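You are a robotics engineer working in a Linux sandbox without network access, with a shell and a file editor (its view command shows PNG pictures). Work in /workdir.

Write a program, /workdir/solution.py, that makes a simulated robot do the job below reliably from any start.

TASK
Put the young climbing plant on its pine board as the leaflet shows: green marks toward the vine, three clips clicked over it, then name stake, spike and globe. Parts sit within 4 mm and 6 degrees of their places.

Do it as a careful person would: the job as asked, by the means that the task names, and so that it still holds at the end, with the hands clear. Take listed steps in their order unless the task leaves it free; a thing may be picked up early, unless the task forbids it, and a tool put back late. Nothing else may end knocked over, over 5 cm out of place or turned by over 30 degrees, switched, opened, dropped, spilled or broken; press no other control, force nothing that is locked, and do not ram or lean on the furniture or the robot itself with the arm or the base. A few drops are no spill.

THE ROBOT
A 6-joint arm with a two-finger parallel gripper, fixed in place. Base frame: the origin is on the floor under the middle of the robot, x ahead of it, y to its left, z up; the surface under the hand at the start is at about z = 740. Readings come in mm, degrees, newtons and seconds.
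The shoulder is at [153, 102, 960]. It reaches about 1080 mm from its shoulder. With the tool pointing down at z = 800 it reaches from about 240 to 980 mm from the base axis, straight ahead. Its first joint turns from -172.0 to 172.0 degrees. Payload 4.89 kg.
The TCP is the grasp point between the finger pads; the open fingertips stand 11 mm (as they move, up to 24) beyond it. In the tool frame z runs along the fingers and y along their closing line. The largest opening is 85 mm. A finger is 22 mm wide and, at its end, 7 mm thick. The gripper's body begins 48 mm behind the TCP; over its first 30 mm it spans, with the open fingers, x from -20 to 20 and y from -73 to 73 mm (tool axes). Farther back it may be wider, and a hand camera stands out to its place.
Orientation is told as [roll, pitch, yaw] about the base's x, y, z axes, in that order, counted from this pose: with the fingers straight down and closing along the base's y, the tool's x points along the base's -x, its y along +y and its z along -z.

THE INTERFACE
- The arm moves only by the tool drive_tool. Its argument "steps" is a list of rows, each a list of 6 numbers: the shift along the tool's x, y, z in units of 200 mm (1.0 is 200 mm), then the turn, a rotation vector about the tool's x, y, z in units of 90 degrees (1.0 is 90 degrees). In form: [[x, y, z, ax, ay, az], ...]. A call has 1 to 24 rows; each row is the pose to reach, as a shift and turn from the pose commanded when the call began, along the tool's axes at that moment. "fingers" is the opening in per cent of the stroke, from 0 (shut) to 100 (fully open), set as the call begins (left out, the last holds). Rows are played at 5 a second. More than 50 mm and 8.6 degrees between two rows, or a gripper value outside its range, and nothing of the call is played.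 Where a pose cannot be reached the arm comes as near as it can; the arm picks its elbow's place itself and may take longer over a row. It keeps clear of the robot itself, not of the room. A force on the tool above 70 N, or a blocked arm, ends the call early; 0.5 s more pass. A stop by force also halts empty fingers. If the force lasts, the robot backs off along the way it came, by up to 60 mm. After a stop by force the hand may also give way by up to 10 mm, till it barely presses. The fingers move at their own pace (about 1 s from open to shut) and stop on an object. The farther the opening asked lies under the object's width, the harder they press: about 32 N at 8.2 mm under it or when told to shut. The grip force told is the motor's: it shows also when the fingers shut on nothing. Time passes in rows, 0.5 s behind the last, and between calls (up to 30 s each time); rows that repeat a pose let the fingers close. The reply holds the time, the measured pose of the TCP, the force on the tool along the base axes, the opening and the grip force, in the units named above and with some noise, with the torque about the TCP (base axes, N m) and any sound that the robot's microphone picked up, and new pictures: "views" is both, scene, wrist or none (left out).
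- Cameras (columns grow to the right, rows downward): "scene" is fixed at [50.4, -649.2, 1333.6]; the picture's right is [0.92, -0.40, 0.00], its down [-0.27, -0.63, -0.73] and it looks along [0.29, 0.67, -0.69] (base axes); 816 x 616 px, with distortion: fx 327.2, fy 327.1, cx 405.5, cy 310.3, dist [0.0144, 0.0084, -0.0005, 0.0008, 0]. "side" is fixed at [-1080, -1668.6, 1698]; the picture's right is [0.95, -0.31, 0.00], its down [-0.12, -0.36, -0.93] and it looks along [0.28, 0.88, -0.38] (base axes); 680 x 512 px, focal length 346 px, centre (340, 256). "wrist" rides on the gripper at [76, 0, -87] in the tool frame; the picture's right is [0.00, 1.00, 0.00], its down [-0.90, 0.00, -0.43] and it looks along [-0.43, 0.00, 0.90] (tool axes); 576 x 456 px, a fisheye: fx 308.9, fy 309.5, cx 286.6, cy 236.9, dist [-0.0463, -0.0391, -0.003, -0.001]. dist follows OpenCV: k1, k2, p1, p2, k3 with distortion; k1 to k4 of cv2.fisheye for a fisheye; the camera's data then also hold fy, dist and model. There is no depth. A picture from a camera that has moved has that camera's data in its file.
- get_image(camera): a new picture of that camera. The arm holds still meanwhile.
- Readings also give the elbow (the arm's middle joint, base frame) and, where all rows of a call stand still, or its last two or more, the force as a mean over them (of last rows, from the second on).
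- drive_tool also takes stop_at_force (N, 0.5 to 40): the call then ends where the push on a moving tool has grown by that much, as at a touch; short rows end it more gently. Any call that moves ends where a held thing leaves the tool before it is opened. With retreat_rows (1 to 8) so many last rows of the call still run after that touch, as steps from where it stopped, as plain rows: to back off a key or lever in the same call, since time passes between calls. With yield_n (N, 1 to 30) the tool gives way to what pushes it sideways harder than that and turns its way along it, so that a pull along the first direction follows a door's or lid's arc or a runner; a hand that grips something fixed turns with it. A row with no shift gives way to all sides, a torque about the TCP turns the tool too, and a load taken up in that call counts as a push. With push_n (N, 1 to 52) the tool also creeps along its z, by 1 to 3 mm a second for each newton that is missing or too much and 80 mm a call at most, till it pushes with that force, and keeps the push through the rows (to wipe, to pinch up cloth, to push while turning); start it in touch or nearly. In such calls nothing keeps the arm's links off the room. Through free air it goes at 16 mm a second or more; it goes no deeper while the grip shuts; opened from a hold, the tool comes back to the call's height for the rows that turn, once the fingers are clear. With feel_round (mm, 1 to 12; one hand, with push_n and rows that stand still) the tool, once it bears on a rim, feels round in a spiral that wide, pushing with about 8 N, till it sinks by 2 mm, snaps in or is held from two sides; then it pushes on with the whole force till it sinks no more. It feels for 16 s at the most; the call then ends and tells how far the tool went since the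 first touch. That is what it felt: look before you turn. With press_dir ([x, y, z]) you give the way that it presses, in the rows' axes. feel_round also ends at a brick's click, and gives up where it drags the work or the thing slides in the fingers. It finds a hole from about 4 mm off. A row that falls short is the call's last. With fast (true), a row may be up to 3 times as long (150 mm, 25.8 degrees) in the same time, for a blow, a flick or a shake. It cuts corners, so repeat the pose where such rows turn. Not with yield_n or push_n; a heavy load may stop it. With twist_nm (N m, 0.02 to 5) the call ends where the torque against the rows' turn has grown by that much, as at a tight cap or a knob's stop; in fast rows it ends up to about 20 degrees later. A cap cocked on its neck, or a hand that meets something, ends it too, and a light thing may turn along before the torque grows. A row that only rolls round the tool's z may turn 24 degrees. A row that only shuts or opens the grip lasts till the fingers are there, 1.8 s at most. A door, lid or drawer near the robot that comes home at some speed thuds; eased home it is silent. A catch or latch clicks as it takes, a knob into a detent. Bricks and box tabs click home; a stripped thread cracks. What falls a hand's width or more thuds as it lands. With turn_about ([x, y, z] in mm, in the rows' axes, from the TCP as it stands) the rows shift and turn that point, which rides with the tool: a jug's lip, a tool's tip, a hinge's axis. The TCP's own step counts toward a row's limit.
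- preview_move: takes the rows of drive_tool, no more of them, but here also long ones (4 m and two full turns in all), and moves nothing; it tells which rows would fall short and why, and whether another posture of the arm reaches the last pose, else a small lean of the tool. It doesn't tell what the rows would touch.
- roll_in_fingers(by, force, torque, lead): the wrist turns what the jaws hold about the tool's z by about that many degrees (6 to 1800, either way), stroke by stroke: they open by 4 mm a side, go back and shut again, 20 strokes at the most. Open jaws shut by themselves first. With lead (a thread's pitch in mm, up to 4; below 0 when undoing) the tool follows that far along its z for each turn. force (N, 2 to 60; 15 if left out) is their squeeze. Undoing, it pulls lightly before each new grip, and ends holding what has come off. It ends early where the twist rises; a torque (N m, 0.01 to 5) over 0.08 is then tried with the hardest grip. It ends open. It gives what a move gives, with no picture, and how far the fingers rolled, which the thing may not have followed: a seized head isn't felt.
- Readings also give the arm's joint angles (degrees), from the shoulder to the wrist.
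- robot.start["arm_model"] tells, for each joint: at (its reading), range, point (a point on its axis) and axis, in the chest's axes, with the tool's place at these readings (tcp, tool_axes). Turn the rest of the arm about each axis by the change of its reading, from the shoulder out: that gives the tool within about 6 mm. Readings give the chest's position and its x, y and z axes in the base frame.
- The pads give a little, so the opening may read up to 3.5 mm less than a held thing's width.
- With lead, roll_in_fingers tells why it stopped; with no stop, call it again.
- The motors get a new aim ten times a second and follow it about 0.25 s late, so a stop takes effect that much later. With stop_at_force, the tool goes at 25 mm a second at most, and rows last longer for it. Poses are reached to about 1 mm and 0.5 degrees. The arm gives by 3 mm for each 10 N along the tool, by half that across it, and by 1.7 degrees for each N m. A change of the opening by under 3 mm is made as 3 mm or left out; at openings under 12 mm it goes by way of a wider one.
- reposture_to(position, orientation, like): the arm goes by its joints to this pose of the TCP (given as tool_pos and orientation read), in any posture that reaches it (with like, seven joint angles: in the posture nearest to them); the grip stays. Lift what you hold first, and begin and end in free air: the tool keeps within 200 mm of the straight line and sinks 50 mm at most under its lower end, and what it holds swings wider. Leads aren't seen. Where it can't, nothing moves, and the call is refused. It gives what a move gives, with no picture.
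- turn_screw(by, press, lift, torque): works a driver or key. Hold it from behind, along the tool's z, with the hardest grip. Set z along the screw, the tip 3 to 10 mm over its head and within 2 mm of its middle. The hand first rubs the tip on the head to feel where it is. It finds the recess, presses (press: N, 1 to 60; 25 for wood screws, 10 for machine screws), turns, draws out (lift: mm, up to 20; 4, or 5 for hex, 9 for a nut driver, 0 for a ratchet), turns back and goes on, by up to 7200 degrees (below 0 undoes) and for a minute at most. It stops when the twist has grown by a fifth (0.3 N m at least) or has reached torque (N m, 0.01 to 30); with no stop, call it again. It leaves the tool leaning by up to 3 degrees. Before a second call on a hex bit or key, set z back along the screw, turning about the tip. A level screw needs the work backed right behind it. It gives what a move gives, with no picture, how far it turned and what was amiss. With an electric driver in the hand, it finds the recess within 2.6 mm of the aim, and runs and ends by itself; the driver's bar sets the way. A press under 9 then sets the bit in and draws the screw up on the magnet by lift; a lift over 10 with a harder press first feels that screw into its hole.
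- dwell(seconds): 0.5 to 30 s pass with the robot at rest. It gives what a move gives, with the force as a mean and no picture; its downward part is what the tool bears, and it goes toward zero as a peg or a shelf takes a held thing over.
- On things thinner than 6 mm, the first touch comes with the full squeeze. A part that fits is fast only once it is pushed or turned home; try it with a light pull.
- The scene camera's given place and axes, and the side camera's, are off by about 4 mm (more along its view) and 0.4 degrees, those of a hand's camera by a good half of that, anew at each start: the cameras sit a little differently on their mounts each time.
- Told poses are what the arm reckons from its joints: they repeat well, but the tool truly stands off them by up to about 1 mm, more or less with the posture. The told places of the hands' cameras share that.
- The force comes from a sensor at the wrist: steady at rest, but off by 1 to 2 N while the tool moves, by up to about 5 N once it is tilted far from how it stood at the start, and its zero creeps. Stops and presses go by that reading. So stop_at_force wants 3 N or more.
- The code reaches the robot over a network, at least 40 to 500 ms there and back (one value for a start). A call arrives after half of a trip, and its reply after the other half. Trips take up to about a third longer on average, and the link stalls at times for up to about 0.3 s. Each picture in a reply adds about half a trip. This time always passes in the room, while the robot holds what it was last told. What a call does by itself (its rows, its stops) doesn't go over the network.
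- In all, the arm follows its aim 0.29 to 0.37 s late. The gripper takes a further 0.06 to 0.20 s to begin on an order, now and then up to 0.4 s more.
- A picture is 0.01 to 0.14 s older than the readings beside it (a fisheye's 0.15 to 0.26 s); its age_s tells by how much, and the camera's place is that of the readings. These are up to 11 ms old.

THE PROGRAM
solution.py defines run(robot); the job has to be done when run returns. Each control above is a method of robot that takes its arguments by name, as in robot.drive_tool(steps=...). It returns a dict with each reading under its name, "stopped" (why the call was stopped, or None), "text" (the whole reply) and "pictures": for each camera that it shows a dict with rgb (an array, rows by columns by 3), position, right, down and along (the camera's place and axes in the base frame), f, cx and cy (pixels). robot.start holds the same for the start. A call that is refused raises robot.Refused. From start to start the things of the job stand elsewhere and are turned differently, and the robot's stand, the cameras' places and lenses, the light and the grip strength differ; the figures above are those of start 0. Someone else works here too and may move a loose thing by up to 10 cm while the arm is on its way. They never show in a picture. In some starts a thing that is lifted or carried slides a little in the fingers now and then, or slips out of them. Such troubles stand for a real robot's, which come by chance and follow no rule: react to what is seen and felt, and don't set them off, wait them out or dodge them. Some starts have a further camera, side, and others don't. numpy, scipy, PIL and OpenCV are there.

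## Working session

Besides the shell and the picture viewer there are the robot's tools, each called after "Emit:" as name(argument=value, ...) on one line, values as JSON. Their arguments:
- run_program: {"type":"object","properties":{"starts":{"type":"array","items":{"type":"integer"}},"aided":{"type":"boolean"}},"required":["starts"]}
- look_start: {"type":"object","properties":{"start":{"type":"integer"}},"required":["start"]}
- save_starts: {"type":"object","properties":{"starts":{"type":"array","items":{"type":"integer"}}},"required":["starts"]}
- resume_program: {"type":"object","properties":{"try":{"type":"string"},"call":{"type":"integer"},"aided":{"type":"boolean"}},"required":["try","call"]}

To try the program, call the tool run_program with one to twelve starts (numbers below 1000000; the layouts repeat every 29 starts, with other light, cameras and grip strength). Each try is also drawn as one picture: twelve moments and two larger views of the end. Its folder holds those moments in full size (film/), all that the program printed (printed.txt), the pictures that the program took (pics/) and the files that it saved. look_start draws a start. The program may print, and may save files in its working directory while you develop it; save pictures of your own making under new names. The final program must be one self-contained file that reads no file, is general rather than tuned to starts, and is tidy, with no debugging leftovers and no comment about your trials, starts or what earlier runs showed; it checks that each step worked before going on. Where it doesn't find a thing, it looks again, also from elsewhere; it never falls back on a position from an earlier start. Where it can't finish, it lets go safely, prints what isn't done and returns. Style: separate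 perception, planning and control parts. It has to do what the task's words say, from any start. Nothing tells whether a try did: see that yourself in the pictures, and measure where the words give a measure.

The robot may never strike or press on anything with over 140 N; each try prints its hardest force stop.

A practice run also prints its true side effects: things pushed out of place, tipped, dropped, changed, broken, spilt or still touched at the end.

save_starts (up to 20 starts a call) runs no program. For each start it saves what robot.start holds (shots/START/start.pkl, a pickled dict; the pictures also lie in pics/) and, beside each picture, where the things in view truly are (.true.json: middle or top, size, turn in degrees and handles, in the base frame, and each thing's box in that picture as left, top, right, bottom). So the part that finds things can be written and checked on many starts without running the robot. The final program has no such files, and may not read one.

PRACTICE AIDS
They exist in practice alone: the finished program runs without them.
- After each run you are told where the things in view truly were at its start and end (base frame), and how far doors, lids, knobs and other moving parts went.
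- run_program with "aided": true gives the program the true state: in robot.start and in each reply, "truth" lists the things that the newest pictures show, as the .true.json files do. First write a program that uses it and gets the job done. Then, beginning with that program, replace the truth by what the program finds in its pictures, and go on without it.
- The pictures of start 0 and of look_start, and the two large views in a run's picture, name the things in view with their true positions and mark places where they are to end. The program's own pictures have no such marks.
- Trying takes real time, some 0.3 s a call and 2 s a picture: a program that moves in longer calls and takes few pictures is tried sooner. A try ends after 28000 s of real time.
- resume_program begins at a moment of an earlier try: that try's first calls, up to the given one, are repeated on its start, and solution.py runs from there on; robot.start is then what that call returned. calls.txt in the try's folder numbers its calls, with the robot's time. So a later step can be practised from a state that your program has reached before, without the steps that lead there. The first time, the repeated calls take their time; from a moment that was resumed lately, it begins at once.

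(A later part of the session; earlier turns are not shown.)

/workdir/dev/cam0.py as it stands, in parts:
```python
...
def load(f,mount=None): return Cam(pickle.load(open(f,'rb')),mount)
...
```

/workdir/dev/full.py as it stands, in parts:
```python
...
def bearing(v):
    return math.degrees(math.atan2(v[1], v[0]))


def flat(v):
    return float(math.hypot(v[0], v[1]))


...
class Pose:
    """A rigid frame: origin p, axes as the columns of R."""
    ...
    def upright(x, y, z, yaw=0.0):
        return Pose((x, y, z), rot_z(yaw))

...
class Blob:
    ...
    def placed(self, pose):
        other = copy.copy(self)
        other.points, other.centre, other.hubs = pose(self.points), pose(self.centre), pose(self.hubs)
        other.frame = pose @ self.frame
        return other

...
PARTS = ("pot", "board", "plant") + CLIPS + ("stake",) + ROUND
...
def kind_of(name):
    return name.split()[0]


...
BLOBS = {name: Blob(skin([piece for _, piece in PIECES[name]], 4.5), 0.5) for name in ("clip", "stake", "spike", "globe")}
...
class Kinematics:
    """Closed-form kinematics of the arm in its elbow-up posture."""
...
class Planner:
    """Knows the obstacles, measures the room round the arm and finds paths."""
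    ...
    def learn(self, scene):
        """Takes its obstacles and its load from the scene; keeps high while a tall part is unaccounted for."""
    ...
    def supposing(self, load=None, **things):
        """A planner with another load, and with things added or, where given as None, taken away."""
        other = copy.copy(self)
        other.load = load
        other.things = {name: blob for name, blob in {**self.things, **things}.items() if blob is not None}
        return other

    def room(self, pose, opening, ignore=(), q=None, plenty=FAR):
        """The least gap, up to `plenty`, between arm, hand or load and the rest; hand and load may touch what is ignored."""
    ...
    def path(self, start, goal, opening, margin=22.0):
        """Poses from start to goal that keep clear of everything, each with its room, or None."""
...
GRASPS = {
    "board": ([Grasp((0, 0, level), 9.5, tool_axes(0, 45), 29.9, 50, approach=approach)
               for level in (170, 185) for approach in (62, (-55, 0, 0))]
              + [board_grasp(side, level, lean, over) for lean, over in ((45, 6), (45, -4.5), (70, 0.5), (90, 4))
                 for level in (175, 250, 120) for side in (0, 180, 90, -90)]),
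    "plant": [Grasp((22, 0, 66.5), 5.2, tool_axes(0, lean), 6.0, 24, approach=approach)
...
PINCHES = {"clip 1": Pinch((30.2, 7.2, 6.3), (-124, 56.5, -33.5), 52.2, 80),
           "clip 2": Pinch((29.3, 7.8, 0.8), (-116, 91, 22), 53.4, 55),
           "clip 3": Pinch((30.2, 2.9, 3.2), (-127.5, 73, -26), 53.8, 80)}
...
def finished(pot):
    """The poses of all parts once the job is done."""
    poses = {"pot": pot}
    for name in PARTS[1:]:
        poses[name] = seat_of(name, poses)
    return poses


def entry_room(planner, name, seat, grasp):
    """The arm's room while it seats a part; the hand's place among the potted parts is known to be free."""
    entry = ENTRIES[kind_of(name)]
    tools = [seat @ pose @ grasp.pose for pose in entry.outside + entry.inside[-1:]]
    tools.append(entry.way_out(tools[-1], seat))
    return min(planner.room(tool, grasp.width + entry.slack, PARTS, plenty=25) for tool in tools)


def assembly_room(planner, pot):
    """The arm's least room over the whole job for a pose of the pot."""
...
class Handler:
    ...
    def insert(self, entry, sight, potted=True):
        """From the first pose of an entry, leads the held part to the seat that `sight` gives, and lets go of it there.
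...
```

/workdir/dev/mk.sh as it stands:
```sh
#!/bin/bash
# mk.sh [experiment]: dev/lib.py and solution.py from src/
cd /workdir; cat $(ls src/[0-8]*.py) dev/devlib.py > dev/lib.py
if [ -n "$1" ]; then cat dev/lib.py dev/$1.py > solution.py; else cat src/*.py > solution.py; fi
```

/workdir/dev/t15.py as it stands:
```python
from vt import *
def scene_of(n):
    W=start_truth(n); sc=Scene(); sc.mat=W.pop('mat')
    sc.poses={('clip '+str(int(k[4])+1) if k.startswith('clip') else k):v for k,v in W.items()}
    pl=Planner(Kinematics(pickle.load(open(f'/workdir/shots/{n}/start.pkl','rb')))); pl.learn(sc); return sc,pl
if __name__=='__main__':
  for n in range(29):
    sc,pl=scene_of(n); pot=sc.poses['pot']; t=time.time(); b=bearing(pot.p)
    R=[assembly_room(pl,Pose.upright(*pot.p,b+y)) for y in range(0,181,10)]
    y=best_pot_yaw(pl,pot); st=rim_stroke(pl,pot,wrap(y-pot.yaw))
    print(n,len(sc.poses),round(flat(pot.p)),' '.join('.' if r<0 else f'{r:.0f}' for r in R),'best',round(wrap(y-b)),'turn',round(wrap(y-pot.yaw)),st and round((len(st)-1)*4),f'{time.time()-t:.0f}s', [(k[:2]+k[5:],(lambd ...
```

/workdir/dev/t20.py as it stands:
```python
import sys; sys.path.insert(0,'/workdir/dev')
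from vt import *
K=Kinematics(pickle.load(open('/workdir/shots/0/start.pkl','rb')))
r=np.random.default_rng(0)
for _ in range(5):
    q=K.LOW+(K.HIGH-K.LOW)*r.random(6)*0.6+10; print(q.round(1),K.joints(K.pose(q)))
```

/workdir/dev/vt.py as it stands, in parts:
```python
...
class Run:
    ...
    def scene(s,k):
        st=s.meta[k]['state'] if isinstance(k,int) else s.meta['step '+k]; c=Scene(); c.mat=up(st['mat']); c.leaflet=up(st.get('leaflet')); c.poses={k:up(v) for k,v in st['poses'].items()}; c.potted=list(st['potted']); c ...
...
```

```bash
cd /workdir; cat v/t20.py; cat src/37_scene.py
```

```text
import sys; sys.path.insert(0,'/workdir/dev')
from vt import *
r=Run(sys.argv[1]); name=sys.argv[2]; ims=[]
for k in map(int,sys.argv[3:]):
    v=r.view(k); s=r.after(k)
    im=overlay(v,[(SHAPES[kind_of(name)],s.poses[name])] if name in s.poses else [],1.0)
    for t in v.truth or []:
        if KEY[kind_of(name)][0] in t['name']: cv2.circle(im,tuple(v.project(np.array([t['centre']],float))[0].astype(int).tolist()),14,(0,255,255),1)
    ims.append(im)
sheet(ims,min(3,len(ims)))


# ======================================================================================
# Perception: what is believed of the parts
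# ======================================================================================

# The share of a part's edges that a picture has to show.
CONVINCING = {"pot": 0.55, "board": 0.5, "plant": 0.45, "clip": 0.55, "stake": 0.55, "spike": 0.55, "globe": 0.55}
FAINT = 0.38
# The share from which on a close look leaves no doubt.
CLEAR = {"pot": 0.0, "board": 0.8, "plant": 0.68, "clip": 0.8, "stake": 0.7, "spike": 0.75, "globe": 0.75}
# How far the filled pot, and each part in it, may stray along and about its own axes.
PLAY = {"pot": (0.4, 0.4, 0.4, 0.02, 0.02, 0.3),
        "board": (0.8, 0.8, 0.4, 0.8, 0.8, 0.6), "plant": (1.0, 1.0, 2.0, 1.0, 0.3, 4.0), "clip": (2.5, 1.0, 1.0, 2, 2, 3),
        "stake": (0.5, 0.5, 0.3, 0.7, 1.0, 2.0), "spike": (0.4, 0.4, 0.8, 0.7, 0.7, 0.01), "globe": (0.6, 0.6, 1.0, 1.5, 1.5, 0.01)}


def convincing(name, sighting):
    """Whether the newest view of a sighting bears it out."""
    return sighting.counts[-1] >= 12 and sighting.shares[-1] >= CONVINCING[kind_of(name)]


def unspun(pose):
    """The pose of a round part without the turn about its own axis, which can't be seen."""
    yaw = bearing(pose.R[:, 2])
    return Pose(pose.p, rot_z(yaw) @ rot_y(pose.tilt) @ rot_z(-yaw if pose.tilt < 30 else 0))


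def tab_drop(view, clip, least, most):
    """How far the end face of a clip's tab is seen below its place."""
    drops, merit = np.arange(least, most, 0.1), 1.0
    for edge in (7, -7):
        points = np.stack(np.broadcast_arrays(-21.0, np.linspace(-3.5, 3.5, 8)[:, None], edge - drops), axis=-1)
        above, below = (view.read(view.rgb, view.project(clip(points + side * Z))).mean(axis=0) + 14 for side in (0.3, -0.3))
        merit = merit * np.linalg.norm(np.log(above / below), axis=1)
    return drops[np.argmax(merit)]


class Scene:
    """The believed poses of the mat and the parts, and of the part in the hand."""

    def __init__(self):
        self.mat, self.leaflet = None, None
        self.poses, self.shares = {}, {}
        self.potted = []
        self.held, self.hold = None, None
        self.by_tab, self.level_hold = False, None

    @property
    def loose(self):
        return {name: pose for name, pose in self.poses.items() if name not in self.potted}

    def screens(self, *names):
        """The things that may hide the named parts."""
        things = [(SHAPES[kind_of(other)], pose) for other, pose in self.poses.items() if other not in names]
        return things + [(SHAPES[name], pose) for name, pose in (("holders", self.mat), ("leaflet", self.leaflet)) if pose]

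    def in_sight(self, name, eye, target):
        return not any(shape.hides(pose.local(eye), pose.local([target]))[0] for shape, pose in self.screens(name))

    def centre(self, name):
        return self.poses[name](SHAPES[kind_of(name)].centre)

    def landmark(self, name):
        """The point of a part that is best looked at."""
        return self.poses[name]({"pot": (0, 0, SOIL), "plant": (15, 0, 70)}.get(name, SHAPES[kind_of(name)].centre))

    def place(self, name, pose):
        """Notes a part's pose; it takes along what has been put into it."""
        for other in [other for other in self.potted if parent_of(other) == name]:
            self.place(other, pose @ self.poses[name].inverse() @ self.poses[other])
        if name in CLIPS and pose.tilt > 90:
            pose = pose @ Pose(R=rot_x(180))
        self.poses[name] = unspun(pose) if name in ROUND else pose

    def accept(self, name, sighting):
        self.place(name, sighting.pose)
        self.shares[name] = sighting.share

    def is_usual(self, name, pose):
        """Whether a pose is one of those in which a part usually rests."""
        local = self.mat.inverse() @ pose
        if name == "stake" and local.gap_to(STAKE_IN_HOLDER)[0] < 8:
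            return True
        return any(abs(local.p[2] - ground(local.p) - rest.p[2]) < 2.5 and abs(local.tilt - rest.tilt) < 4
                   for rest, _, _ in RESTS[kind_of(name)])

    def is_plain(self, name):
        """Whether a part is in the pot, or was last seen clearly and resting as usual."""
        return name in self.potted or self.shares[name] >= CLEAR[kind_of(name)] and self.is_usual(name, self.poses[name])

    def swap(self, one, other):
        for known in (self.poses, self.shares):
            known[one], known[other] = known[other], known[one]

    def lifted(self, name, hold, by_tab):
        self.held, self.hold = name, hold
        self.by_tab, self.level_hold = by_tab, None
        self.forget(name)

    def released(self, pose, potted=False):
        """Notes where the held part was let go; None where that is unknown."""
        if pose is not None:
            self.place(self.held, pose)
        self.potted += [self.held] * potted
        self.held, self.hold = None, None

    def forget(self, name):
        del self.poses[name]
        self.potted = [other for other in self.potted if other != name]

    def fit_mat(self, views, slack):
        freedom = (15, 15, 0.01, 0.01, 0.01, 2)
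        self.mat = fit_shape(SHAPES["mat"], views, self.mat, freedom, self.screens(), slack).pose

    def fit_holders(self, view, near):
        """Corrects the mat's place by the holders that a close view shows near a point."""
        others = [screen for screen in self.screens() if screen[0] is not SHAPES["holders"]]
        sighting = fit_shape(SHAPES["holders"], [view], self.mat, (4, 4, 0.01, 0.01, 0.01, 0.2), others, 5.0, Pose(near))
        if sighting.count >= 12 and sighting.share > 0.5:
            self.mat = sighting.pose

    def fit(self, name, views, guess, freedom, slack=4.0, frame=None):
        return fit_shape(SHAPES[kind_of(name)], views, guess, freedom, self.screens(name), slack, frame)

    def fit_resting(self, name, views, guess, slack=5.0):
        """Fits a part that rests on the bench, level if that explains the views, else at any slant."""
        kind = kind_of(name)
        pivot = Pose(guess.p if guess.tilt < 30 else guess(SHAPES[kind].centre))
        beside = (np.abs(self.mat.local(pivot.p)[:2]) - MAT_HALF).max()
        lying = self._lying_like(kind, guess)
        if lying:
            best = self.fit(name, views, lying, (8, 8, 0.1, 0.2, 0.2, 8), slack, Pose(lying(SHAPES[kind].centre)))
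        elif guess.tilt > 30 or kind == "stake":
            best = self.fit(name, views, guess, (6, 6, 1.0, 3, 3, 8), slack, pivot)
        else:
            height = MAT_TOP - MAT_THICK * (beside > 0) + RESTS[kind][0][0].p[2]
            level = Pose.upright(*guess.p[:2], height, guess.yaw)
            if name == "pot" and self.potted:
                return self.fit_filled_pot(views, level, slack)
            best = self.fit(name, views, level, (8, 8, 0.4, 0.1, 0.1, 8), slack, Pose(level.p))
        odd = kind == "clip" and beside > -25 or not self.is_usual(name, guess)
        if name != "pot" and (odd or best.share < (0.65 if len(views) == 1 else CLEAR[kind])):
            for start in (guess, best.pose):
                other = self.fit(name, views, start, (8, 8, 4, 10, 10, 8), slack, pivot)
                best = other if other.share > best.share + (0.02 if odd else 0.1) else best
        return best

    def _lying_like(self, kind, pose):
        """The way in which a small part lies plainly on the mat or the bench, where that is close to a pose."""
        middle = self.mat.local(pose(SHAPES[kind].centre))
        height = ground(middle)
        for rest, _, _ in RESTS[kind] if kind in ("stake",) + ROUND and height in (0, -MAT_THICK) else ():
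            lying = Pose((0, 0, height), rot_z(bearing(pose.R[:, 2]) - self.mat.yaw)) @ rest
            error = middle - lying(SHAPES[kind].centre)
            if rest.tilt > 30 and abs(error[2]) < 7 and np.abs(np.abs(pose.R[2]) - np.abs(rest.R[2])).max() < 0.2:
                return self.mat @ lying.shifted(error * (1, 1, 0))
        return None

    def fit_filled_pot(self, views, guess, slack):
        """Fits the pot together with what stands in it."""
        within = {name: self.poses["pot"].inverse() @ self.poses[name] for name in ["pot"] + self.potted}
        pieces = [(material, pose(corners)) for name, pose in within.items() for material, corners in PIECES[kind_of(name)]]
        return fit_shape(Shape(pieces), views, guess, (8, 8, 0.1, 0.02, 0.02, 8), self.screens(*within), slack)

    def track(self, name, views, slack=5.0):
        """Refits a part near its believed pose. False where the newest view doesn't show it there."""
        guess = self.poses[name]
        if name in self.potted:
            guess = guess if name == "plant" else seat_of(name, self.poses)
            sighting = self.fit(name, views, guess, PLAY[kind_of(name)], slack)
        elif name == "pot" and self.potted:
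            steady = Pose.upright(*guess.p[:2], MAT_TOP, guess.yaw)
            sighting = self.fit(name, views, steady, PLAY["pot"], min(slack, 3.0))
            if sighting.share < 0.75:
                moved = self.fit(name, views, self.fit_resting(name, views, guess, 7.0).pose, PLAY["pot"], 2.0)
                sighting = moved if moved.count > 60 and moved.share > sighting.share + 0.1 else sighting
        else:
            sighting = self.fit_resting(name, views, guess, slack)
        if not convincing(name, sighting):
            sighting = None if name in self.potted else self._second_opinion(name, views[-1], sighting)
        if sighting:
            self.accept(name, sighting)
        return sighting is not None

    def _second_opinion(self, name, view, sighting):
        """Upholds a doubtful sighting where the newest view alone agrees with it or, as in glare, shows nothing better."""
        if sighting.counts[-1] < 12:
            return None
        rival = self.fit(name, [view], sighting.pose, (10, 10, 0.5, 0.5, 0.5, 10), 10.0, Pose(sighting.pose.p))
        if convincing(name, rival) and np.all(np.less(rival.pose.gap_to(sighting.pose), (3, 4))):
            return rival
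        return sighting if sighting.shares[-1] > max(FAINT, rival.share - 0.15) else None

    def find(self, name, views, near=None, bar=0.0):
        """Searches the whole bench, or the surroundings of a point, for a part that rests as usual; its share has to beat `bar`."""
        kind = kind_of(name)
        chart = Chart(views, self.mat, *self._area(name, near), 2.5, self.screens(name))
        guesses = [(score, guess) for score, guess in chart.guesses(kind, 8 if kind in ("clip", "stake") else 3) if score > 0.25]
        if kind == "stake":
            guesses.insert(0, (0.6, self.mat @ STAKE_IN_HOLDER))
        if name == "pot" and self.potted:
            guesses += [(score, Pose(guess.p, self.poses["pot"].R @ rot_z(turn)))
                        for score, guess in guesses for turn in (0, 10, -10, 22, -22)]
        return self._choose(name, guesses, lambda guess: self.fit_resting(name, views, guess, 7.0), max(bar, CONVINCING[kind] + 0.1))

    def find_fallen(self, name, views, near=None, bar=0.0):
        """Searches for a part that may lie in any way and on anything; its share has to beat `bar`."""
        kind = kind_of(name)
        middle, half = self._area(name, near)
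        top = 420 if near is not None or kind in ("board", "plant") else 160
        volume = Volume(views, self.mat, np.append(middle - half, -MAT_THICK), np.append(middle + half, top), self.screens(name))

        def fit(guess):
            return self.fit(name, views, guess, np.full(6, 8.0), 7.0, Pose(guess(SHAPES[kind].centre)))

        return self._choose(name, volume.guesses(kind, 8), fit, max(bar, 0.6), enough=2.0)

    def refind(self, name, views, places, share=0.0):
        """The pose near some places (None: anywhere) that explains the views best, upright or fallen, unless `share` is better."""
        ways = (self.find, self.find_fallen) if name != "pot" and len(views) > 1 else (self.find,)
        for near, find in itertools.product(places, ways):
            if share < CLEAR[kind_of(name)] + 0.05 and find(name, views, near, share + 0.04):
                share = self.shares[name]
        return share > 0

    def _area(self, name, near):
        """The middle and the half sides of the area to be searched, in the mat's frame."""
        if near is None:
            return np.array([20, 0]), np.array([260, 560])
        return self.mat.local(near)[:2], np.full(2, 140 + SHAPES[kind_of(name)].reach)

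    def _choose(self, name, guesses, fit, bar, enough=1.5):
        """Accepts the best of the fitted guesses that shows enough of its edges, above the bench and at a free place."""
        best, found = 0.0, None
        for score, guess in guesses:
            if best < min(enough, score + 1) and not self._taken(name, guess):
                sighting = fit(guess)
                points = self.mat.local(sighting.pose(BLOBS[kind_of(name)].points))
                sunk = points[np.all(np.abs(points[:, :2]) < np.add(MAT_HALF, 30), axis=1), 2].min(initial=0) < -MAT_THICK - 6
                if (sighting.count >= 15 and sighting.share >= bar and score + sighting.share > best
                        and not sunk and not self._taken(name, sighting.pose)):
                    best, found = score + sighting.share, sighting
        if found:
            self.accept(name, found)
        return found is not None

    def _taken(self, name, pose):
        """Whether the leaflet or another part is already known to be there."""
        centre = pose(SHAPES[kind_of(name)].centre)
        if self.leaflet and self.leaflet.local(centre)[0] > -5 and abs(self.leaflet.local(centre)[1]) < 235:
            return True
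        return any(np.linalg.norm(self.centre(other) - centre) < 18 for other in self.poses if other != name)

    def follow(self, view, but=None):
        """Looks for the small loose parts that are no longer where this view should show them."""
        for name in [name for name in self.loose if name != but and name in CLIPS + ROUND]:
            matches = Matches(view, SHAPES[kind_of(name)], self.poses[name], self.screens(name), 3)
            near = np.linalg.norm(self.centre(name) - view.pose.p) < 400
            if near and matches.count >= 30 and matches.share() < 0.3 and not self.track(name, [view]):
                self.find(name, [view], self.centre(name), bar=0.8)

    def weigh(self, view):
        """Refits the part in the hand, which may have slid."""
        self.hold = self._drooped_hold(view) if self.by_tab else self._fitted_hold(view)
        view.screens.append((SHAPES[kind_of(self.held)], view.tool @ self.hold))

    def _drooped_hold(self, view):
        """A clip that is held by its tab comes up level; after that it can only droop, round a line behind the tab."""
        if self.level_hold is None:
            self.level_hold = self.hold @ Pose(-tab_drop(view, view.tool @ self.hold, -1.0, 1.0) * Z)
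        drop = max(tab_drop(view, view.tool @ self.level_hold, -1.0, 5.0) - 0.1, 0.0)
        return self.level_hold @ Pose(-1.85 * drop * Z, rot_y(3.0 * drop))

    def _fitted_hold(self, view):
        shape, guess = SHAPES[kind_of(self.held)], view.tool @ self.hold
        frame = view.tool @ Pose((0, 0, 14))

        def merit(sighting):
            slide = sighting.pose(guess.local(frame.p)) - frame.p
            return sighting.share - 0.03 * flat(slide) - 0.012 * abs(slide[2]) - 0.005 * sighting.pose.gap_to(guess)[1]

        best = fit_shape(shape, [view], guess, np.ones(6), slack=0.0)
        near = fit_shape(shape, [view], guess, (1.0, 0.3, 1.0, 0.7, 1.0, 0.7), slack=2.5, frame=frame)
        best = near if near.share > best.share + (-0.02 if self.held == "globe" else 0.04) else best
        if best.share < 0.75:
            starts = [frame.nudged((0, 0, 0, 0, tilt, 0)) @ frame.inverse() @ guess for tilt in (0, -8, 8)]
            slid = max((fit_shape(shape, [view], start, (reach, 0.6, reach, 2, 12, 2), slack=9.0, frame=frame)
                        for start in starts for reach in (2.5, 8)), key=merit)
            best = slid if merit(slid) > merit(best) + 0.08 else best
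        return view.tool.inverse() @ best.pose if convincing(self.held, best) else self.hold
```

```bash
cd /workdir; ./dev/mk.sh; python3 v/t20.py 057_start27 pot 348 355 383
```

```text
(no output)
```

View /workdir/v/a.png

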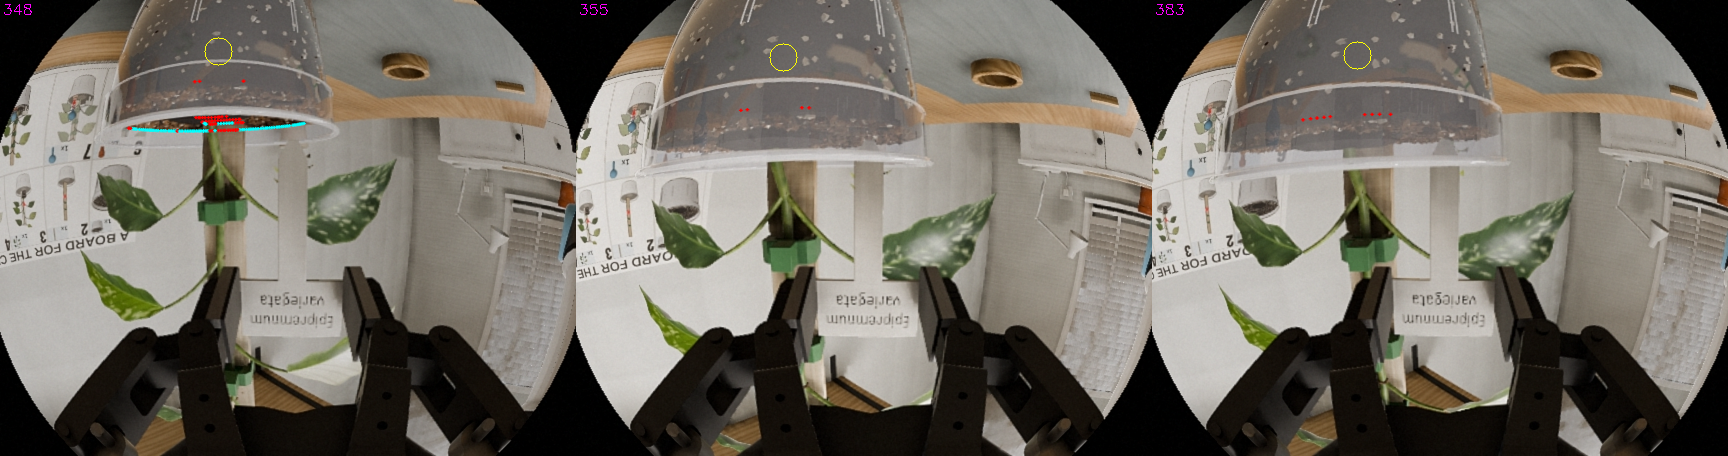

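```bash
cd /workdir; cat dev/vt.py | head -80; cat src/45_world.py
```

```text
import sys,glob,json,time; sys.path.insert(0,'/workdir/dev')
from lib import *
np.set_printoptions(precision=2,suppress=True,linewidth=170)
def loadv(f,lens):
    d=pickle.load(open(f,'rb'))
    tool=Pose(d['tool_pos'],Rotation.from_euler('xyz',d['orientation'],degrees=True).as_matrix()@TOOL_DOWN)
    v=View(d,lens,tool,d['grip']); v.truth=d.get('truth'); v.raw=d['rgb']; v.name=f.split('/')[-1]; return v
def start_truth(n): return true_poses(json.load(open(f'/workdir/shots/{n}/pics/000_scene.true.json'))['things'])
def setcast(lens,views,M):
    P=M(box_points((-140,-400,0),(140,400,0.01),20))[None]; t=[]
    for v in views:
        px=v.project(P); ok=v.read(v.open_area,px)>0.9; t.append(np.log(v.read(v.rgb,px)[ok]+14))
    t=np.vstack(t); lens.cast=np.median(t-t.mean(1,keepdims=True),axis=0)
def draw(v,shape,pose,screens=(),size=300,pad=15):
    m=Matches(v,shape,pose,list(screens),2)
    if not m.count: return np.zeros((size,size,3),np.uint8)
    lo,hi=m.pixels.min(0),m.pixels.max(0); c=(lo+hi)/2; s=size/(max(hi-lo)+2*pad)
    A=np.array([[s,0,size/2-s*c[0]],[0,s,size/2-s*c[1]]]); im=cv2.warpAffine(np.ascontiguousarray(v.raw[:,:,::-1]),A,(size,size),flags=cv2.INTER_CUBIC)
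    ok=((np.abs(m.offsets)<1.2)*m.merits).max(1)>0.15
    for p,o,cr in zip(m.pixels,ok,m.creases): cv2.circle(im,tuple(np.round((p@A[:,:2].T+A[:,2])*16).astype(int)),16,((0,255,255) if cr else (255,255,0)) if o else (0,0,255),-1,cv2.LINE_AA,4)
    cv2.putText(im,f'{v.name[:-4]} {m.share():.2f}',(2,12),0,0.42,(255,0,255),1); return im
def sheet(ims,cols,out='/workdir/v/a.png'):
    while len(ims)%cols: ims.append(np.zeros_like(ims[0]))
    cv2.imwrite(out,np.vstack([np.hstack(ims[i:i+cols]) for i in range(0,len(ims),cols)]))
def delta(A,B): D=A.inverse()@B; return np.r_[D.p,vec_of(D.R)]
def resid(views,shape,pose,screens=()):
    R={}
    for v in views:
        m=Matches(v,shape,pose,list(screens),3)
        if not m.count: continue
        g,t=m.pull(np.zeros(m.count),1.0); sc=np.linalg.norm(pose(m.points)-v.pose.p,axis=1)/309
        for k in set(m.materials):
            r=(m.materials==k)&(t>0.5)&~m.creases; R.setdefault(k,[]).extend((g*sc)[r])
    return {str(k):(round(float(np.median(v)),2),round(float(np.std(v)),2)) for k,v in R.items() if len(v)}
def run_lens(n):
    x,c=pickle.load(open('/workdir/dev/mounts.pkl','rb'))[n]; l=Lens(); l.mount=Pose(x[:3],rot_vec(x[3:])); l.cast=c; return l
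def why(pl,pose,opening,ignore=()):
    q=pl.kin.joints(pose)
    if q is None:
        k=copy.copy(pl.kin); k.LOW=np.full(6,-999); k.HIGH=np.full(6,999); q=k.joints(pose); return f'kin {None if q is None else q.round(0)}'
    o=copy.copy(pl); out={}
    o.things={'x':Blob([(9e3,0,0)],1)}; out['base']=o.room(pose,opening,ignore); o.mat=None; o.floor=749.01; out['self']=o.room(pose,opening,ignore); o.mat=pl.mat; o.floor=pl.floor
    for n,t in pl.things.items():
        o.things={n:t}; r=o.room(pose,opening,ignore)
        if r<out['base']-1e-6: out[n]=r
    return ' '.join(f'{k}:{v:.0f}' for k,v in out.items() if v<15)
def up(x): return None if x is None else Pose(*x)
class Run:
    def __init__(s,name):
        s.dir=sorted(glob.glob(f'/workdir/runs/{name}*'))[0]; s.meta=pickle.load(open(s.dir+'/meta.pkl','rb')); s.n=int(s.dir.split('start')[-1]); s.keys=[k for k in s.meta if isinstance(k,int)]
        st=s.meta[s.keys[-1]]['state']; s.lens=Lens(up(st['mount'])); s.lens.cast=st['cast']; s.first=s.keys[0]
        have=sorted(int(f.split('/')[-1].split('_')[0]) for f in glob.glob(s.dir+'/pics/*_wrist.png')); s.file=dict(zip(s.keys,have[-len(s.keys):]))
    def view(s,k):
        m=s.meta[k]; f=f'{s.dir}/pics/{s.file[k]:03d}_wrist'; d=json.load(open(f+'.json')); d['rgb']=cv2.imread(f+'.png')[:,:,::-1].copy()
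        tool=Pose(m['tool_pos'],Rotation.from_euler('xyz',m['orientation'],degrees=True).as_matrix()@TOOL_DOWN)
        v=View(d,s.lens,tool,m['grip']); v.truth=m['truth']; v.raw=d['rgb']; v.name=f'{k}.pkl'; v.where=m['where']; return v
    def scene(s,k):
        st=s.meta[k]['state'] if isinstance(k,int) else s.meta['step '+k]; c=Scene(); c.mat=up(st['mat']); c.leaflet=up(st.get('leaflet')); c.poses={k:up(v) for k,v in st['poses'].items()}; c.potted=list(st['potted']); c.held=st['held']; c.hold=up(st['hold']); return c
    def after(s,k): return s.scene(min(x for x in s.keys if x>k))
KEY={'pot':('nursery',(0,0,62.5)),'board':('pine',(0,0,200)),'plant':('climbing',(8,0,169)),'stake':('name',(0,0,44)),'spike':('spike',(0,0,39)),'globe':('globe',(0,0,48)),'clip':('clip',(0,0,0))}
def terr(name,pose,truth):
    k,c=KEY[kind_of(name)]; c=pose(c); T=[t for t in truth or [] if k in t['name']]
    if not T: return None
    t=min(T,key=lambda t:np.linalg.norm(c-t['centre'])); return c-t['centre']
def overlay(v,things,scale=1.5):
    im=cv2.resize(np.ascontiguousarray(v.raw[:,:,::-1]),None,fx=scale,fy=scale,interpolation=cv2.INTER_CUBIC)
    for i,(shape,pose) in enumerate(things):
        m=Matches(v,shape,pose,[t for j,t in enumerate(things) if j!=i],2)
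        if not m.count: continue
        ok=((np.abs(m.offsets)<1.2)*m.merits).max(1)>0.15
        for p,o in zip(m.pixels,ok): cv2.circle(im,tuple(np.round(((p+.5)*scale-.5)*16).astype(int)),18,(255,255,0) if o else (0,0,255),-1,cv2.LINE_AA,4)
    cv2.putText(im,v.name[:-4],(2,14),0,0.5,(255,0,255),1); return im


# ======================================================================================
# Planning: obstacles and paths
# ======================================================================================

STAND = (Blob(box_points((-95, -215, 780), (135, 120, 780), 25.0), 22.0)
         .joined(Blob(spaced([(-88, -177, 800), (-88, -177, 1540)], 25.0), 32.0))
         .joined(Blob(box_points((-60, -230, 1530), (20, -150, 1530), 40.0), 70.0)))
BLIND_FLOOR = 1110.0
UNSEEN_FLOORS = {"plant": BLIND_FLOOR, "board": BLIND_FLOOR, "pot": 890.0, "globe": 855.0, "spike": 840.0}


class Planner:
    """Knows the obstacles, measures the room round the arm and finds paths."""

    FAR = 60.0

    def __init__(self, kinematics):
        self.kin = kinematics
        self.things = {"stand": STAND}
        self.floor = BLIND_FLOOR
        self.mat, self.leaflet = None, None
        self.load = None
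        self.random = np.random.default_rng(0)

    def learn(self, scene):
        """Takes its obstacles and its load from the scene; keeps high while a tall part is unaccounted for."""
        self.mat, self.leaflet = scene.mat, scene.leaflet
        self.things = {name: BLOBS[kind_of(name)].placed(pose) for name, pose in scene.poses.items()}
        self.things["stand"] = STAND
        if scene.mat is not None:
            self.things.update({f"holder {k}": blob.placed(scene.mat) for k, blob in enumerate(HOLDER_BLOBS)})
        self.load = scene.held and BLOBS[kind_of(scene.held)].placed(scene.hold)
        known = set(scene.poses) | {scene.held}
        self.floor = max([MAT_TOP] + [floor for name, floor in UNSEEN_FLOORS.items() if name not in known])

    def supposing(self, load=None, **things):
        """A planner with another load, and with things added or, where given as None, taken away."""
        other = copy.copy(self)
        other.load = load
        other.things = {name: blob for name, blob in {**self.things, **things}.items() if blob is not None}
        return other

    def room(self, pose, opening, ignore=(), q=None, plenty=FAR):
        """The least gap, up to `plenty`, between arm, hand or load and the rest; hand and load may touch what is ignored."""
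        q = self.kin.joints(pose) if q is None else q
        if q is None:
            return -math.inf
        hand, links = Hand.at(opening), self.kin.links(q)
        corners = pose(hand.corners)
        load = self.load and self.load.placed(pose)
        least = min(self._room_from_self(links, corners, load, plenty),
                    (links.ends[2:, :, 2].min(axis=1) - links.radii[2:]).min() - self.floor,
                    self._room_from_back(links.ends[2:].reshape(-1, 3)) - 50,
                    self._room_from_back(np.vstack([corners, load.points]) if load else corners))
        if "floor" not in ignore:
            lowest = np.vstack([pose(hand.tips), load.points]) if load else pose(hand.tips)
            least = min(least, corners[len(hand.pad_corners):, 2].min() - self.floor, self._height(lowest))
            if "pot" in self.things and "pot" not in ignore:
                x, y, z = self.things["pot"].frame.local(lowest).T
                least = min(least, z[np.hypot(x, y) < POT_RADIUS - 12].min(initial=math.inf) - SOIL)
        middle = pose((15, 0, -70))
        centres = np.array([thing.centre for thing in self.things.values()])
        reaches = np.array([thing.reach for thing in self.things.values()])
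        from_arm = links.gaps(centres)[:, 1:].min(axis=1) - reaches
        from_hand = np.linalg.norm(centres - middle, axis=1) - reaches - 115
        from_load = np.linalg.norm(centres - load.centre, axis=1) - reaches - load.reach if load else reaches + self.FAR
        for (name, thing), *bounds in zip(self.things.items(), from_arm, from_hand, from_load):
            if bounds[0] < least:
                least = thing.least(lambda points: links.gaps(points)[:, 1:].min(axis=1), least)
            if bounds[1] < least and name not in ignore:
                least = thing.least(lambda points: hand.distance(pose.local(points)), least)
            if bounds[2] < least and name not in ignore:
                least = load.least(thing.distance, least)
        return least

    def _height(self, points):
        """How far the lowest of some points is above the mat, or above the bench beside it."""
        if self.floor > MAT_TOP or points[:, 2].min() > MAT_TOP + self.FAR:
            return points[:, 2].min() - self.floor
        local = self.mat.local(points)
        return (local[:, 2] + np.clip((np.abs(local[:, :2]) - MAT_HALF).max(axis=1) - 2, 0, MAT_THICK)).min()

    def _room_from_back(self, points):
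        """The gap to the leaflet, which may stand anywhere behind the mat till it is seen, and to the wall and its shelf."""
        if self.mat is None:
            return math.inf
        depth, side, height = (self.leaflet or self.mat @ Pose((185, 0, -MAT_THICK))).local(points).T
        leaflet = np.max([0.58 * height - 0.81 * depth - 3, height - 285, np.abs(side) - (235 if self.leaflet else math.inf)], axis=0)
        depth, _, height = self.mat.local(points).T
        return min(leaflet.min(), np.maximum(250 - depth, 700 - height).min(), 410 - depth.max())

    @staticmethod
    def _room_from_self(links, corners, load, plenty):
        """The gap from hand, wrist and load to the base and the long links."""
        gaps = [links.gaps(corners)[:, :3].min(), links.gaps(links.ends[4:].reshape(-1, 3))[:, :2].min() - 46]
        if load:
            gaps.append(load.least(lambda points: links.gaps(points)[:, :5].min(axis=1), plenty))
        return min(min(gaps) + 10, plenty)

    def room_along(self, poses, opening, ignore=(), enough=-math.inf):
        """The least room on straight lines through the poses; gives up once it is under `enough`."""
        least = self.FAR
        for a, b in zip(poses, poses[1:]):
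            for pose in [a] + a.steps_to(b, 6):
                least = self.room(pose, opening, ignore, plenty=least)
                if least < enough:
                    return least
        return least

    def path(self, start, goal, opening, margin=22.0):
        """Poses from start to goal that keep clear of everything, each with its room, or None."""
        qa, qb = self.kin.joints(start, give=20), self.kin.joints(goal)
        if qa is None or qb is None:
            return None
        ends = [(start, self.room(start, opening, q=qa)), (goal, self.room(goal, opening))]

        def clear(q):
            pose = self.kin.pose(q)
            wanted = min([margin] + [0.8 * room - 1 + 0.1 * np.linalg.norm(pose.p - end.p) for end, room in ends])
            return pose.R[2, 2] < 0.3 and self.room(pose, opening, q=q, plenty=wanted) >= wanted

        def free(a, b):
            count = self._steps(a, b, 14.0)
            order = sorted(range(1, count + 1), key=lambda k: -(k & -k))
            return all(clear(a + (b - a) * k / count) for k in order)

        corners = [qa, qb] if free(qa, qb) else self._detour(qa, qb, clear, free)
        if corners is None:
            return None
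        dense = []
        for a, b in zip(corners, corners[1:]):
            count = self._steps(a, b, 5.0)
            dense += [a + (b - a) * k / count for k in range(1, count + 1)]
        return self._paced(start, dense, opening)

    def _steps(self, a, b, length):
        sweep = np.abs(b - a) @ (13.0, 12.0, 9.0, 5.0, 4.5, 2.0)
        shift, turn = self.kin.pose(a).gap_to(self.kin.pose(b))
        return max(1, math.ceil(max(0.35 * sweep, shift + 2.5 * turn) / length))

    def _detour(self, qa, qb, clear, free):
        """Grows a tree from each end till they meet, then cuts corners."""
        trees = [[(qa, None)], [(qb, None)]]
        weights = np.array([3.0, 3.0, 2.0, 1.0, 1.0, 0.5])

        def trace(tree, index):
            return [] if index is None else trace(tree, tree[index][1]) + [tree[index][0]]

        for attempt in range(1500):
            spread = np.array([12.0, 14.0, 16.0, 20.0, 20.0, 20.0]) * (0.4 + attempt / 250)
            side = attempt % 2
            share = self.random.random() ** 2
            q = qa + (qb - qa) * (1 - share if side else share) + spread * self.random.normal(size=6)
            if np.any(q < self.kin.LOW) or np.any(q > self.kin.HIGH) or not clear(q):
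                continue
            links = []
            for tree in trees:
                nearest = sorted(range(len(tree)), key=lambda k: np.linalg.norm((tree[k][0] - q) * weights))
                links.append(next((k for k in nearest[:2] if free(tree[k][0], q)), None))
            if None not in links:
                corners = trace(trees[0], links[0]) + [q] + trace(trees[1], links[1])[::-1]
                return self._shortened(corners, free)
            for tree, link in zip(trees, links):
                if link is not None:
                    tree.append((q, link))
        return None

    @staticmethod
    def _shortened(corners, free):
        for _ in range(3):
            k = 1
            while k < len(corners) - 1:
                before, after = corners[k - 1], corners[k + 1]
                pulled = 0.6 * corners[k] + 0.2 * (before + after)
                if free(before, after):
                    del corners[k]
                    continue
                if free(before, pulled) and free(pulled, after):
                    corners[k] = pulled
                k += 1
        return corners

    def _paced(self, start, dense, opening):
        """Thins a dense path out to rows: long ones in the open, short ones near things."""
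        rows, last, previous, pace = [], start, None, 1.0
        for k, q in enumerate(dense):
            pose = self.kin.pose(q)
            if k % 3 == 0:
                pace = max(self.room(pose, opening, q=q, plenty=45) / 45, 0.3)
            shift, turn = last.gap_to(pose)
            if previous is not None and (shift > 45 * pace or turn > 8 * pace):
                rows.append(previous)
                last = previous
            previous = pose
        return rows + [previous]
```

```bash
cd /workdir; cat v/t15.py | head -30; cat > v/t28.py <<'E'
import sys; sys.path.insert(0,'/workdir/dev')
from vt import *
r=Run(sys.argv[1])
for k in map(int,sys.argv[2:]):
    s=r.scene(k); st=r.meta[k]['state']
    pl=Planner(Kinematics({'chest position':st['hub'],'arm_model':{'point':[np.zeros(3)]}})); pl.learn(s)
    print(k,s.held,s.potted,assembly_room(pl,s.poses['pot']), s.poses['pot'].p, s.poses['pot'].yaw)
    poses=finished(s.poses['pot']); built=pl.supposing(**{name: BLOBS[name].placed(poses[name]) for name in PARTS[:3]})
    for n in PARTS[1:]:
        print('  ',n,round(entry_room(built,n,poses[n],GRASPS[kind_of(n)][0]),1), [round(built.room(poses[n]@p,PINCHES[n].spread,PARTS,plenty=25),1) for p in (PINCHES[n].pose,PINCHES[n].standoff)] if n in PINCHES else '')
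E
python3 v/t28.py 057_start26 429 543 2>&1 | tail -30; python3 - <<'E'
import pickle
m=pickle.load(open('/workdir/runs/057_start26/meta.pkl','rb')); print([k for k in m if isinstance(k,int) and 420<k<560])
E
```

```text
import sys; sys.path.insert(0,'/workdir/dev')
from vt import *
def diag(R,k,name):
    s=R.after(k); st=pickle.load(open(f'/workdir/shots/{R.n%29}/start.pkl','rb')); pl=Planner(Kinematics(st)); pl.learn(s); part=s.poses[name]; o=pl.supposing(**{name:None}); kind=kind_of(name)
    print('part',part.p,part.tilt,'mat',s.mat.local(part.p),'floor',pl.floor)
    for tag,G in (('n',GRASPS[kind]),('s',SHIFTING_GRASPS.get(kind,[]))):
        for i,g in enumerate(G):
            best=max(STANCES.get(name,[Pose()]),key=lambda st:(pick_room(pl,name,part@st,g),o.room(part@st@g.pose,g.spread)))
            t=part@best@g.pose
            print(tag,i,f'{pick_room(pl,name,part@best,g):.1f} down {t.R[2,2]:.2f} |',why(o,t,g.spread),'|',why(o,part@best@g.standoff,g.spread),'|',why(o,t.shifted(30*Z),g.spread))
if __name__=='__main__': diag(Run(sys.argv[1]),int(sys.argv[2]),sys.argv[3])
429 None ['board', 'plant', 'clip 1', 'clip 2', 'clip 3'] 25 [ 581.79 -199.05  748.75] 67.91419697223404
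   board 25 
   plant 25 
   clip 1 25 [25, 25]
   clip 2 25 [25, 25]
   clip 3 25 [25, 25]
   stake 25 
   spike 25 
   globe 25 
543 stake ['board', 'plant', 'clip 1', 'clip 2', 'clip 3'] -inf [ 581.73 -199.75  748.19] 68.89979148438492
   board 25 
   plant 25 
   clip 1 25 [25, 25]
   clip 2 25 [25, -inf]
   clip 3 25 [25, 25]
   stake 25 
   spike 25 
   globe 25 
[427, 429, 434, 441, 447, 449, 451, 453, 455, 457, 459, 461, 463, 465, 467, 469, 473, 480, 484, 493, 495, 498, 505, 507, 515, 517, 520, 527, 530, 536, 539, 541, 543, 552, 555]
```

```bash
cd /workdir; cat > v/t29.py <<'E'
import sys; sys.path.insert(0,'/workdir/dev')
from vt import *
for d in sorted(glob.glob('/workdir/runs/05[237]_start*')):
    r=Run(d.split('/')[-1]); 
    try: s=r.scene('plant'); st=r.meta['step plant']
    except KeyError: continue
    pl=Planner(Kinematics({'chest position':st['hub'],'arm_model':{'point':[np.zeros(3)]}})); pl.learn(s); pot=s.poses['pot']
    ds=np.arange(-16,16.1,1); ok=[assembly_room(pl,Pose.upright(*pot.p,pot.yaw+x)) for x in ds]
    print(d[-11:],f'r{flat(pot.p):.0f} b{bearing(pot.p):.0f} rel {pot.yaw-bearing(pot.p):.0f}',''.join(('|' if x==0 else '')+('#' if o>5 else '+' if o>0 else '.') for x,o in zip(ds,ok)))
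E
python3 v/t29.py
```

```text
/052_start1 r785 b3 rel 99 ################|#########........
052_start10 r705 b-3 rel 91 +###############|#################
052_start11 r795 b-2 rel 96 ################|##########.......
052_start12 r633 b-19 rel 80 .........++#####|###########......
/052_start3 r755 b-5 rel 87 ..+#############|#################
/052_start4 r750 b1 rel 105 ################|############.....
/052_start7 r756 b-12 rel 89 ++##############|#################
/052_start9 r792 b18 rel 89 ..+#############|############+++++
053_start13 r817 b-9 rel 89 +###############|###########......
053_start14 r633 b-24 rel 82 ......++########|#########........
053_start15 r676 b4 rel 92 +###############|############.....
053_start16 r659 b22 rel 93 ++##############|#########........
053_start17 r679 b48 rel 93 .++#############|#################
053_start18 r796 b-50 rel 87 +###############|##########.......
053_start19 r777 b-4 rel 88 ..+#############|#################
053_start20 r775 b-7 rel 88 .++#############|#################
057_start25 r750 b-5 rel 89 ++##############|#################
057_start26 r615 b-19 rel 87 ...+############|#................
057_start27 r760 b0 rel 91 +###############|#################
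057_start28 r640 b23 rel 92 .++#############|#####............
```

```bash
cd /workdir; grep -n -E "=====|track pot|turn_pot" runs/057_start26/printed.txt | cut -c1-150 | head -50; python3 - <<'E'
import pickle,numpy as np
m=pickle.load(open('/workdir/runs/057_start26/meta.pkl','rb'))
for k in m:
    if isinstance(k,int) and k<130 and 'pot' in m[k]['state']['poses']:
        p,R=m[k]['state']['poses']['pot']; print(k,p.round(1),round(np.degrees(np.arctan2(R[1,0],R[0,0])),1),end=' | ')
E
```

```text
1:[0 0s] ===== look cpu 6
11:[13 37s] track pot ok 0.95/314 e[-0.5 -0.9  0.1] y0.0 t0/0 look_closely<locate
13:[15 40s] track pot ok 0.97/288 e[-0.1 -0.7 -0.4] y0.1 t0/0 look_closely<locate
15:[15 40s] ===== pot cpu 29
16:[16 46s]  move grip<travel<turn_pot F [ 0.5 -1.6 -0.4] w 28.4 g 0.0 p [567.6, -164.1, 942.2] 
17:[18 51s] track pot ok 0.99/262 e[ 0.4 -1.  -0. ] y0.0 t0/0 turn_pot
18:[19 54s]  move line<turn_pot F [ 0.9 -0.4  0.3] w 28.4 g 0.0 p [656.4, -217.8, 884.1] 
19:[20 56s]  move grip<turn_pot F [1.7 0.2 0.1] w 4.3 g 22.3 p [656.2, -217.9, 884.1] 
20:[23 68s]  move grip<turn_pot F [ 0.4 -0.2 -0.2] w 28.1 g 0.0 p [507.8, -207.7, 884.1] 
21:[26 74s] track pot ok 0.97/315 e[-0.2 -1.   0.2] y0.3 t0/0 look_closely<locate
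22:[28 77s] track pot ok 0.94/302 e[-0.1 -0.8 -0.3] y0.3 t0/0 look_closely<locate
23:[28 77s] ===== clearing cpu 33
38:[48 113s] ===== board cpu 35
85:[153 370s] track pot ok 1.0/21 e[ 1.  -1.   0.5] y0.7 t0/0 sight_seat<insert
87:[157 374s] track pot ok 1.0/38 e[ 0.5 -1.   0.5] y1.0 t0/0 sight_seat<insert
91:[165 388s] track pot ok 0.92/165 e[ 1.  -0.5  0.5] y0.6 t0/0 sits<seat
94:[165 388s] ===== plant cpu 97
103:[180 422s] track pot ok 0.95/118 e[ 0.8 -0.1 -0. ] y0.4 t0/0 sight_seat<insert
105:[184 426s] track pot ok 0.97/193 e[0.6 0.2 0.2] y0.3 t0/0 sight_seat<insert
109:[192 439s] track pot ok 0.91/196 e[1.  0.4 0.1] y0.4 t0/0 sits<seat
112:[192 439s] ===== clip 1 cpu 103
122:[204 464s] track pot ok 0.88/189 e[ 0.8  0.2 -0.1] y0.5 t0/0 sight_seat<insert
125:[208 468s] track pot ok 0.87/205 e[0.9 0.3 0. ] y0.4 t0/0 sight_seat<insert
136:[220 483s] track pot ok 0.92/202 e[ 0.6  0.4 -0.6] y0.7 t0/0 sight_seat<is_home
139:[223 487s] track pot ok 0.88/198 e[ 0.6  0.4 -0. ] y0.8 t0/0 sits<seat
144:[226 499s] track pot ok 0.77/158 e[-0.3 -1.1  0.4] y1.0 t0/0 sight_seat<click
152:[235 524s] ===== clip 2 cpu 109
209:[330 713s] track pot ok 0.9/179 e[ 0.7 -0.4 -0. ] y0.8 t0/0 sight_seat<insert
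212:[334 717s] track pot ok 0.88/200 e[ 0.6  0.  -0.1] y0.7 t0/0 sight_seat<insert
223:[344 730s] track pot ok 0.89/208 e[0.5 0.  0.1] y0.7 t0/0 sight_seat<is_home
226:[347 734s] track pot ok 0.86/204 e[ 0.6  0.1 -0.2] y0.8 t0/0 sits<seat
231:[350 746s] track pot ok 0.9/136 e[ 0.1 -0.6  0.8] y0.8 t0/0 sight_seat<click
239:[359 770s] ===== clip 3 cpu 133
262:[394 842s] track pot ok 0.89/160 e[ 0.6 -0.7  0.1] y0.8 t0/0 sight_seat<insert
265:[398 846s] track pot ok 0.88/153 e[ 0.6 -0.4  0.1] y0.8 t0/0 sight_seat<insert
276:[410 861s] track pot ok 0.85/105 e[ 0.5 -0.6  0.4] y0.8 t0/0 sight_seat<is_home
279:[413 865s] track pot ok 0.88/161 e[ 0.6 -0.5 -0.2] y0.8 t0/0 sits<seat
284:[416 874s] track pot ok 0.93/67 e[-0.2 -1.1  0.3] y0.9 t0/0 sight_seat<click
292:[425 899s] ===== stake cpu 144
347:[530 1147s] track pot ok 0.97/73 e[1.3 0.5 0.3] y-1.1 t0/0 sight_seat<insert
349:[536 1154s] track pot NO 0.67/100 e[1.3 0.5 0.3] y-1.1 t0/0 sight_seat<insert
352:[539 1159s] track pot ok 0.83/141 e[ 1.   0.1 -0.1] y-0.4 t0/0 look_closely<locate
354:[541 1164s] track pot ok 0.81/131 e[ 0.7  0.3 -0.3] y-0.1 t0/0 look_closely<locate
359:[550 1182s] ===== spike cpu 194
406:[648 1373s] track pot ok 0.84/174 e[ 0.7  0.5 -0.1] y-0.1 t0/0 sight_seat<insert
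408:[655 1380s] track pot ok 0.88/184 e[0.7 0.6 0.1] y-0.0 t0/0 sight_seat<insert
412:[663 1392s] track pot ok 0.73/147 e[ 0.5  0.8 -0. ] y-0.1 t0/0 sits<seat
415:[663 1392s] ===== globe cpu 228
424:[677 1419s] track pot ok 0.88/141 e[0.8 0.8 0.1] y-0.1 t0/0 sight_seat<insert
427:[684 1427s] track pot ok 0.84/102 e[0.6 1.1 0.7] y-0.2 t0/0 sight_seat<insert
13 [ 581.4 -204.2  748. ] -132.0 | 15 [ 582.4 -202.9  748.6] -132.0 | 18 [ 582.8 -202.6  748.1] -131.9 | 26 [ 582.4 -201.8  748.6] 64.3 | 28 [ 580.7 -200.   748.7] 67.3 | 30 [ 580.8 -199.7  748.2] 67.3 | 33 [ 580.8 -199.7  748.2] 67.3 | 40 [ 580.8 -199.7  748.2] 67.3 | 42 [ 580.8 -199.7  748.2] 67.3 | 51 [ 580.8 -199.7  748.2] 67.3 | 54 [ 580.8 -199.7  748.2] 67.3 | 65 [ 580.8 -199.7  748.2] 67.3 | 67 [ 580.8 -199.7  748.2] 67.3 | 69 [ 580.8 -199.7  748.2] 67.3 | 71 [ 580.8 -199.7  748.2] 67.3 | 73 [ 580.8 -199.7  748.2] 67.3 | 75 [ 580.8 -199.7  748.2] 67.3 | 77 [ 580.8 -199.7  748.2] 67.3 | 79 [ 580.8 -199.7  748.2] 67.3 | 82 [ 580.8 -199.7  748.2] 67.3 | 89 [ 580.8 -199.7  748.2] 67.3 | 94 [ 580.8 -199.7  748.2] 67.3 | 96 [ 580.8 -199.7  748.2] 67.3 | 98 [ 580.8 -199.7  748.2] 67.3 | 100 [ 580.8 -199.7  748.2] 67.3 | 102 [ 580.8 -199.7  748.2] 67.3 | 104 [ 580.8 -199.7  748.2] 67.3 | 106 [ 580.8 -199.7  748.2] 67.3 | 108 [ 580.8 -199.7  748.2] 67.3 | 111 [ 580.8 -199.7  748.2] 67.3 | 122 [ 580.8 -199.7  748.2] 67.3 | 124 [ 580.8 -199.7  748.2] 67.3 | 126 [ 580.8 -199.7  748.2] 67.3 | 128 [ 580.8 -199.7  748.2] 67.3 | 
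```

```bash
cd /workdir; cat > v/t30.py <<'E'
import sys,glob,pickle,numpy as np
for d in sorted(sum((glob.glob(f'/workdir/runs/{p}_start*') for p in sys.argv[1:]),[])):
    try: m=pickle.load(open(d+'/meta.pkl','rb'))
    except Exception: continue
    last={}; out=[]; touched=set()
    for k in [k for k in m if isinstance(k,int)]:
        h=m[k]['state']['held']
        if h: touched.add(h.split()[0])
        for t in m[k]['truth'] or []:
            n=t['name']; c=np.array(t['centre'],float)
            key=[a for a,b in dict(pot='nursery',board='pine',plant='climbing',stake='name',spike='spike',globe='globe',clip='clip').items() if b in n]
            if not key or key[0]=='clip': continue
            n=key[0]
            if n in last and n not in touched and np.linalg.norm(c-last[n][1])>12: out.append(f'{n} {np.linalg.norm(c-last[n][1]):.0f}mm calls {last[n][0]}-{k} ({m[k]["where"][:25]}) done={m[k]["state"]["done"][-1:]}')
            last[n]=(k,c)
    print(d.split('/')[-1],out)
E
python3 v/t30.py 040 052 053 054 057
```

```text
040_start2 []
040_start4 []
040_start5 []
040_start6 []
040_start7 ["plant 237mm calls 112-123 (look_at<survey<search<loc) done=['board']"]
040_start8 []
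052_start1 []
052_start10 ["spike 39mm calls 398-407 (look_at<survey<search<loc) done=['stake']"]
052_start11 []
052_start12 []
052_start3 []
052_start4 []
052_start7 []
052_start9 []
053_start13 []
053_start14 []
053_start15 []
053_start16 []
053_start17 []
053_start18 []
053_start19 []
053_start20 []
054_start21 []
054_start22 ["pot 32mm calls 42-49 (look_at<look_closely<loca) done=['look']"]
054_start23 ["spike 50mm calls 220-225 (look_at<survey<search<loc) done=['clip 1']", "spike 36mm calls 628-639 (look_at<survey<search<loc) done=['clip 3']"]
054_start24 []
057_start25 ["stake 72mm calls 310-320 (look_at<survey<search<loc) done=['clip 3']"]
057_start26 []
057_start27 ["stake 74mm calls 303-313 (look_at<survey<search<loc) done=['clip 3']"]
057_start28 ["stake 69mm calls 350-360 (look_at<survey<search<loc) done=['clip 3']"]
```

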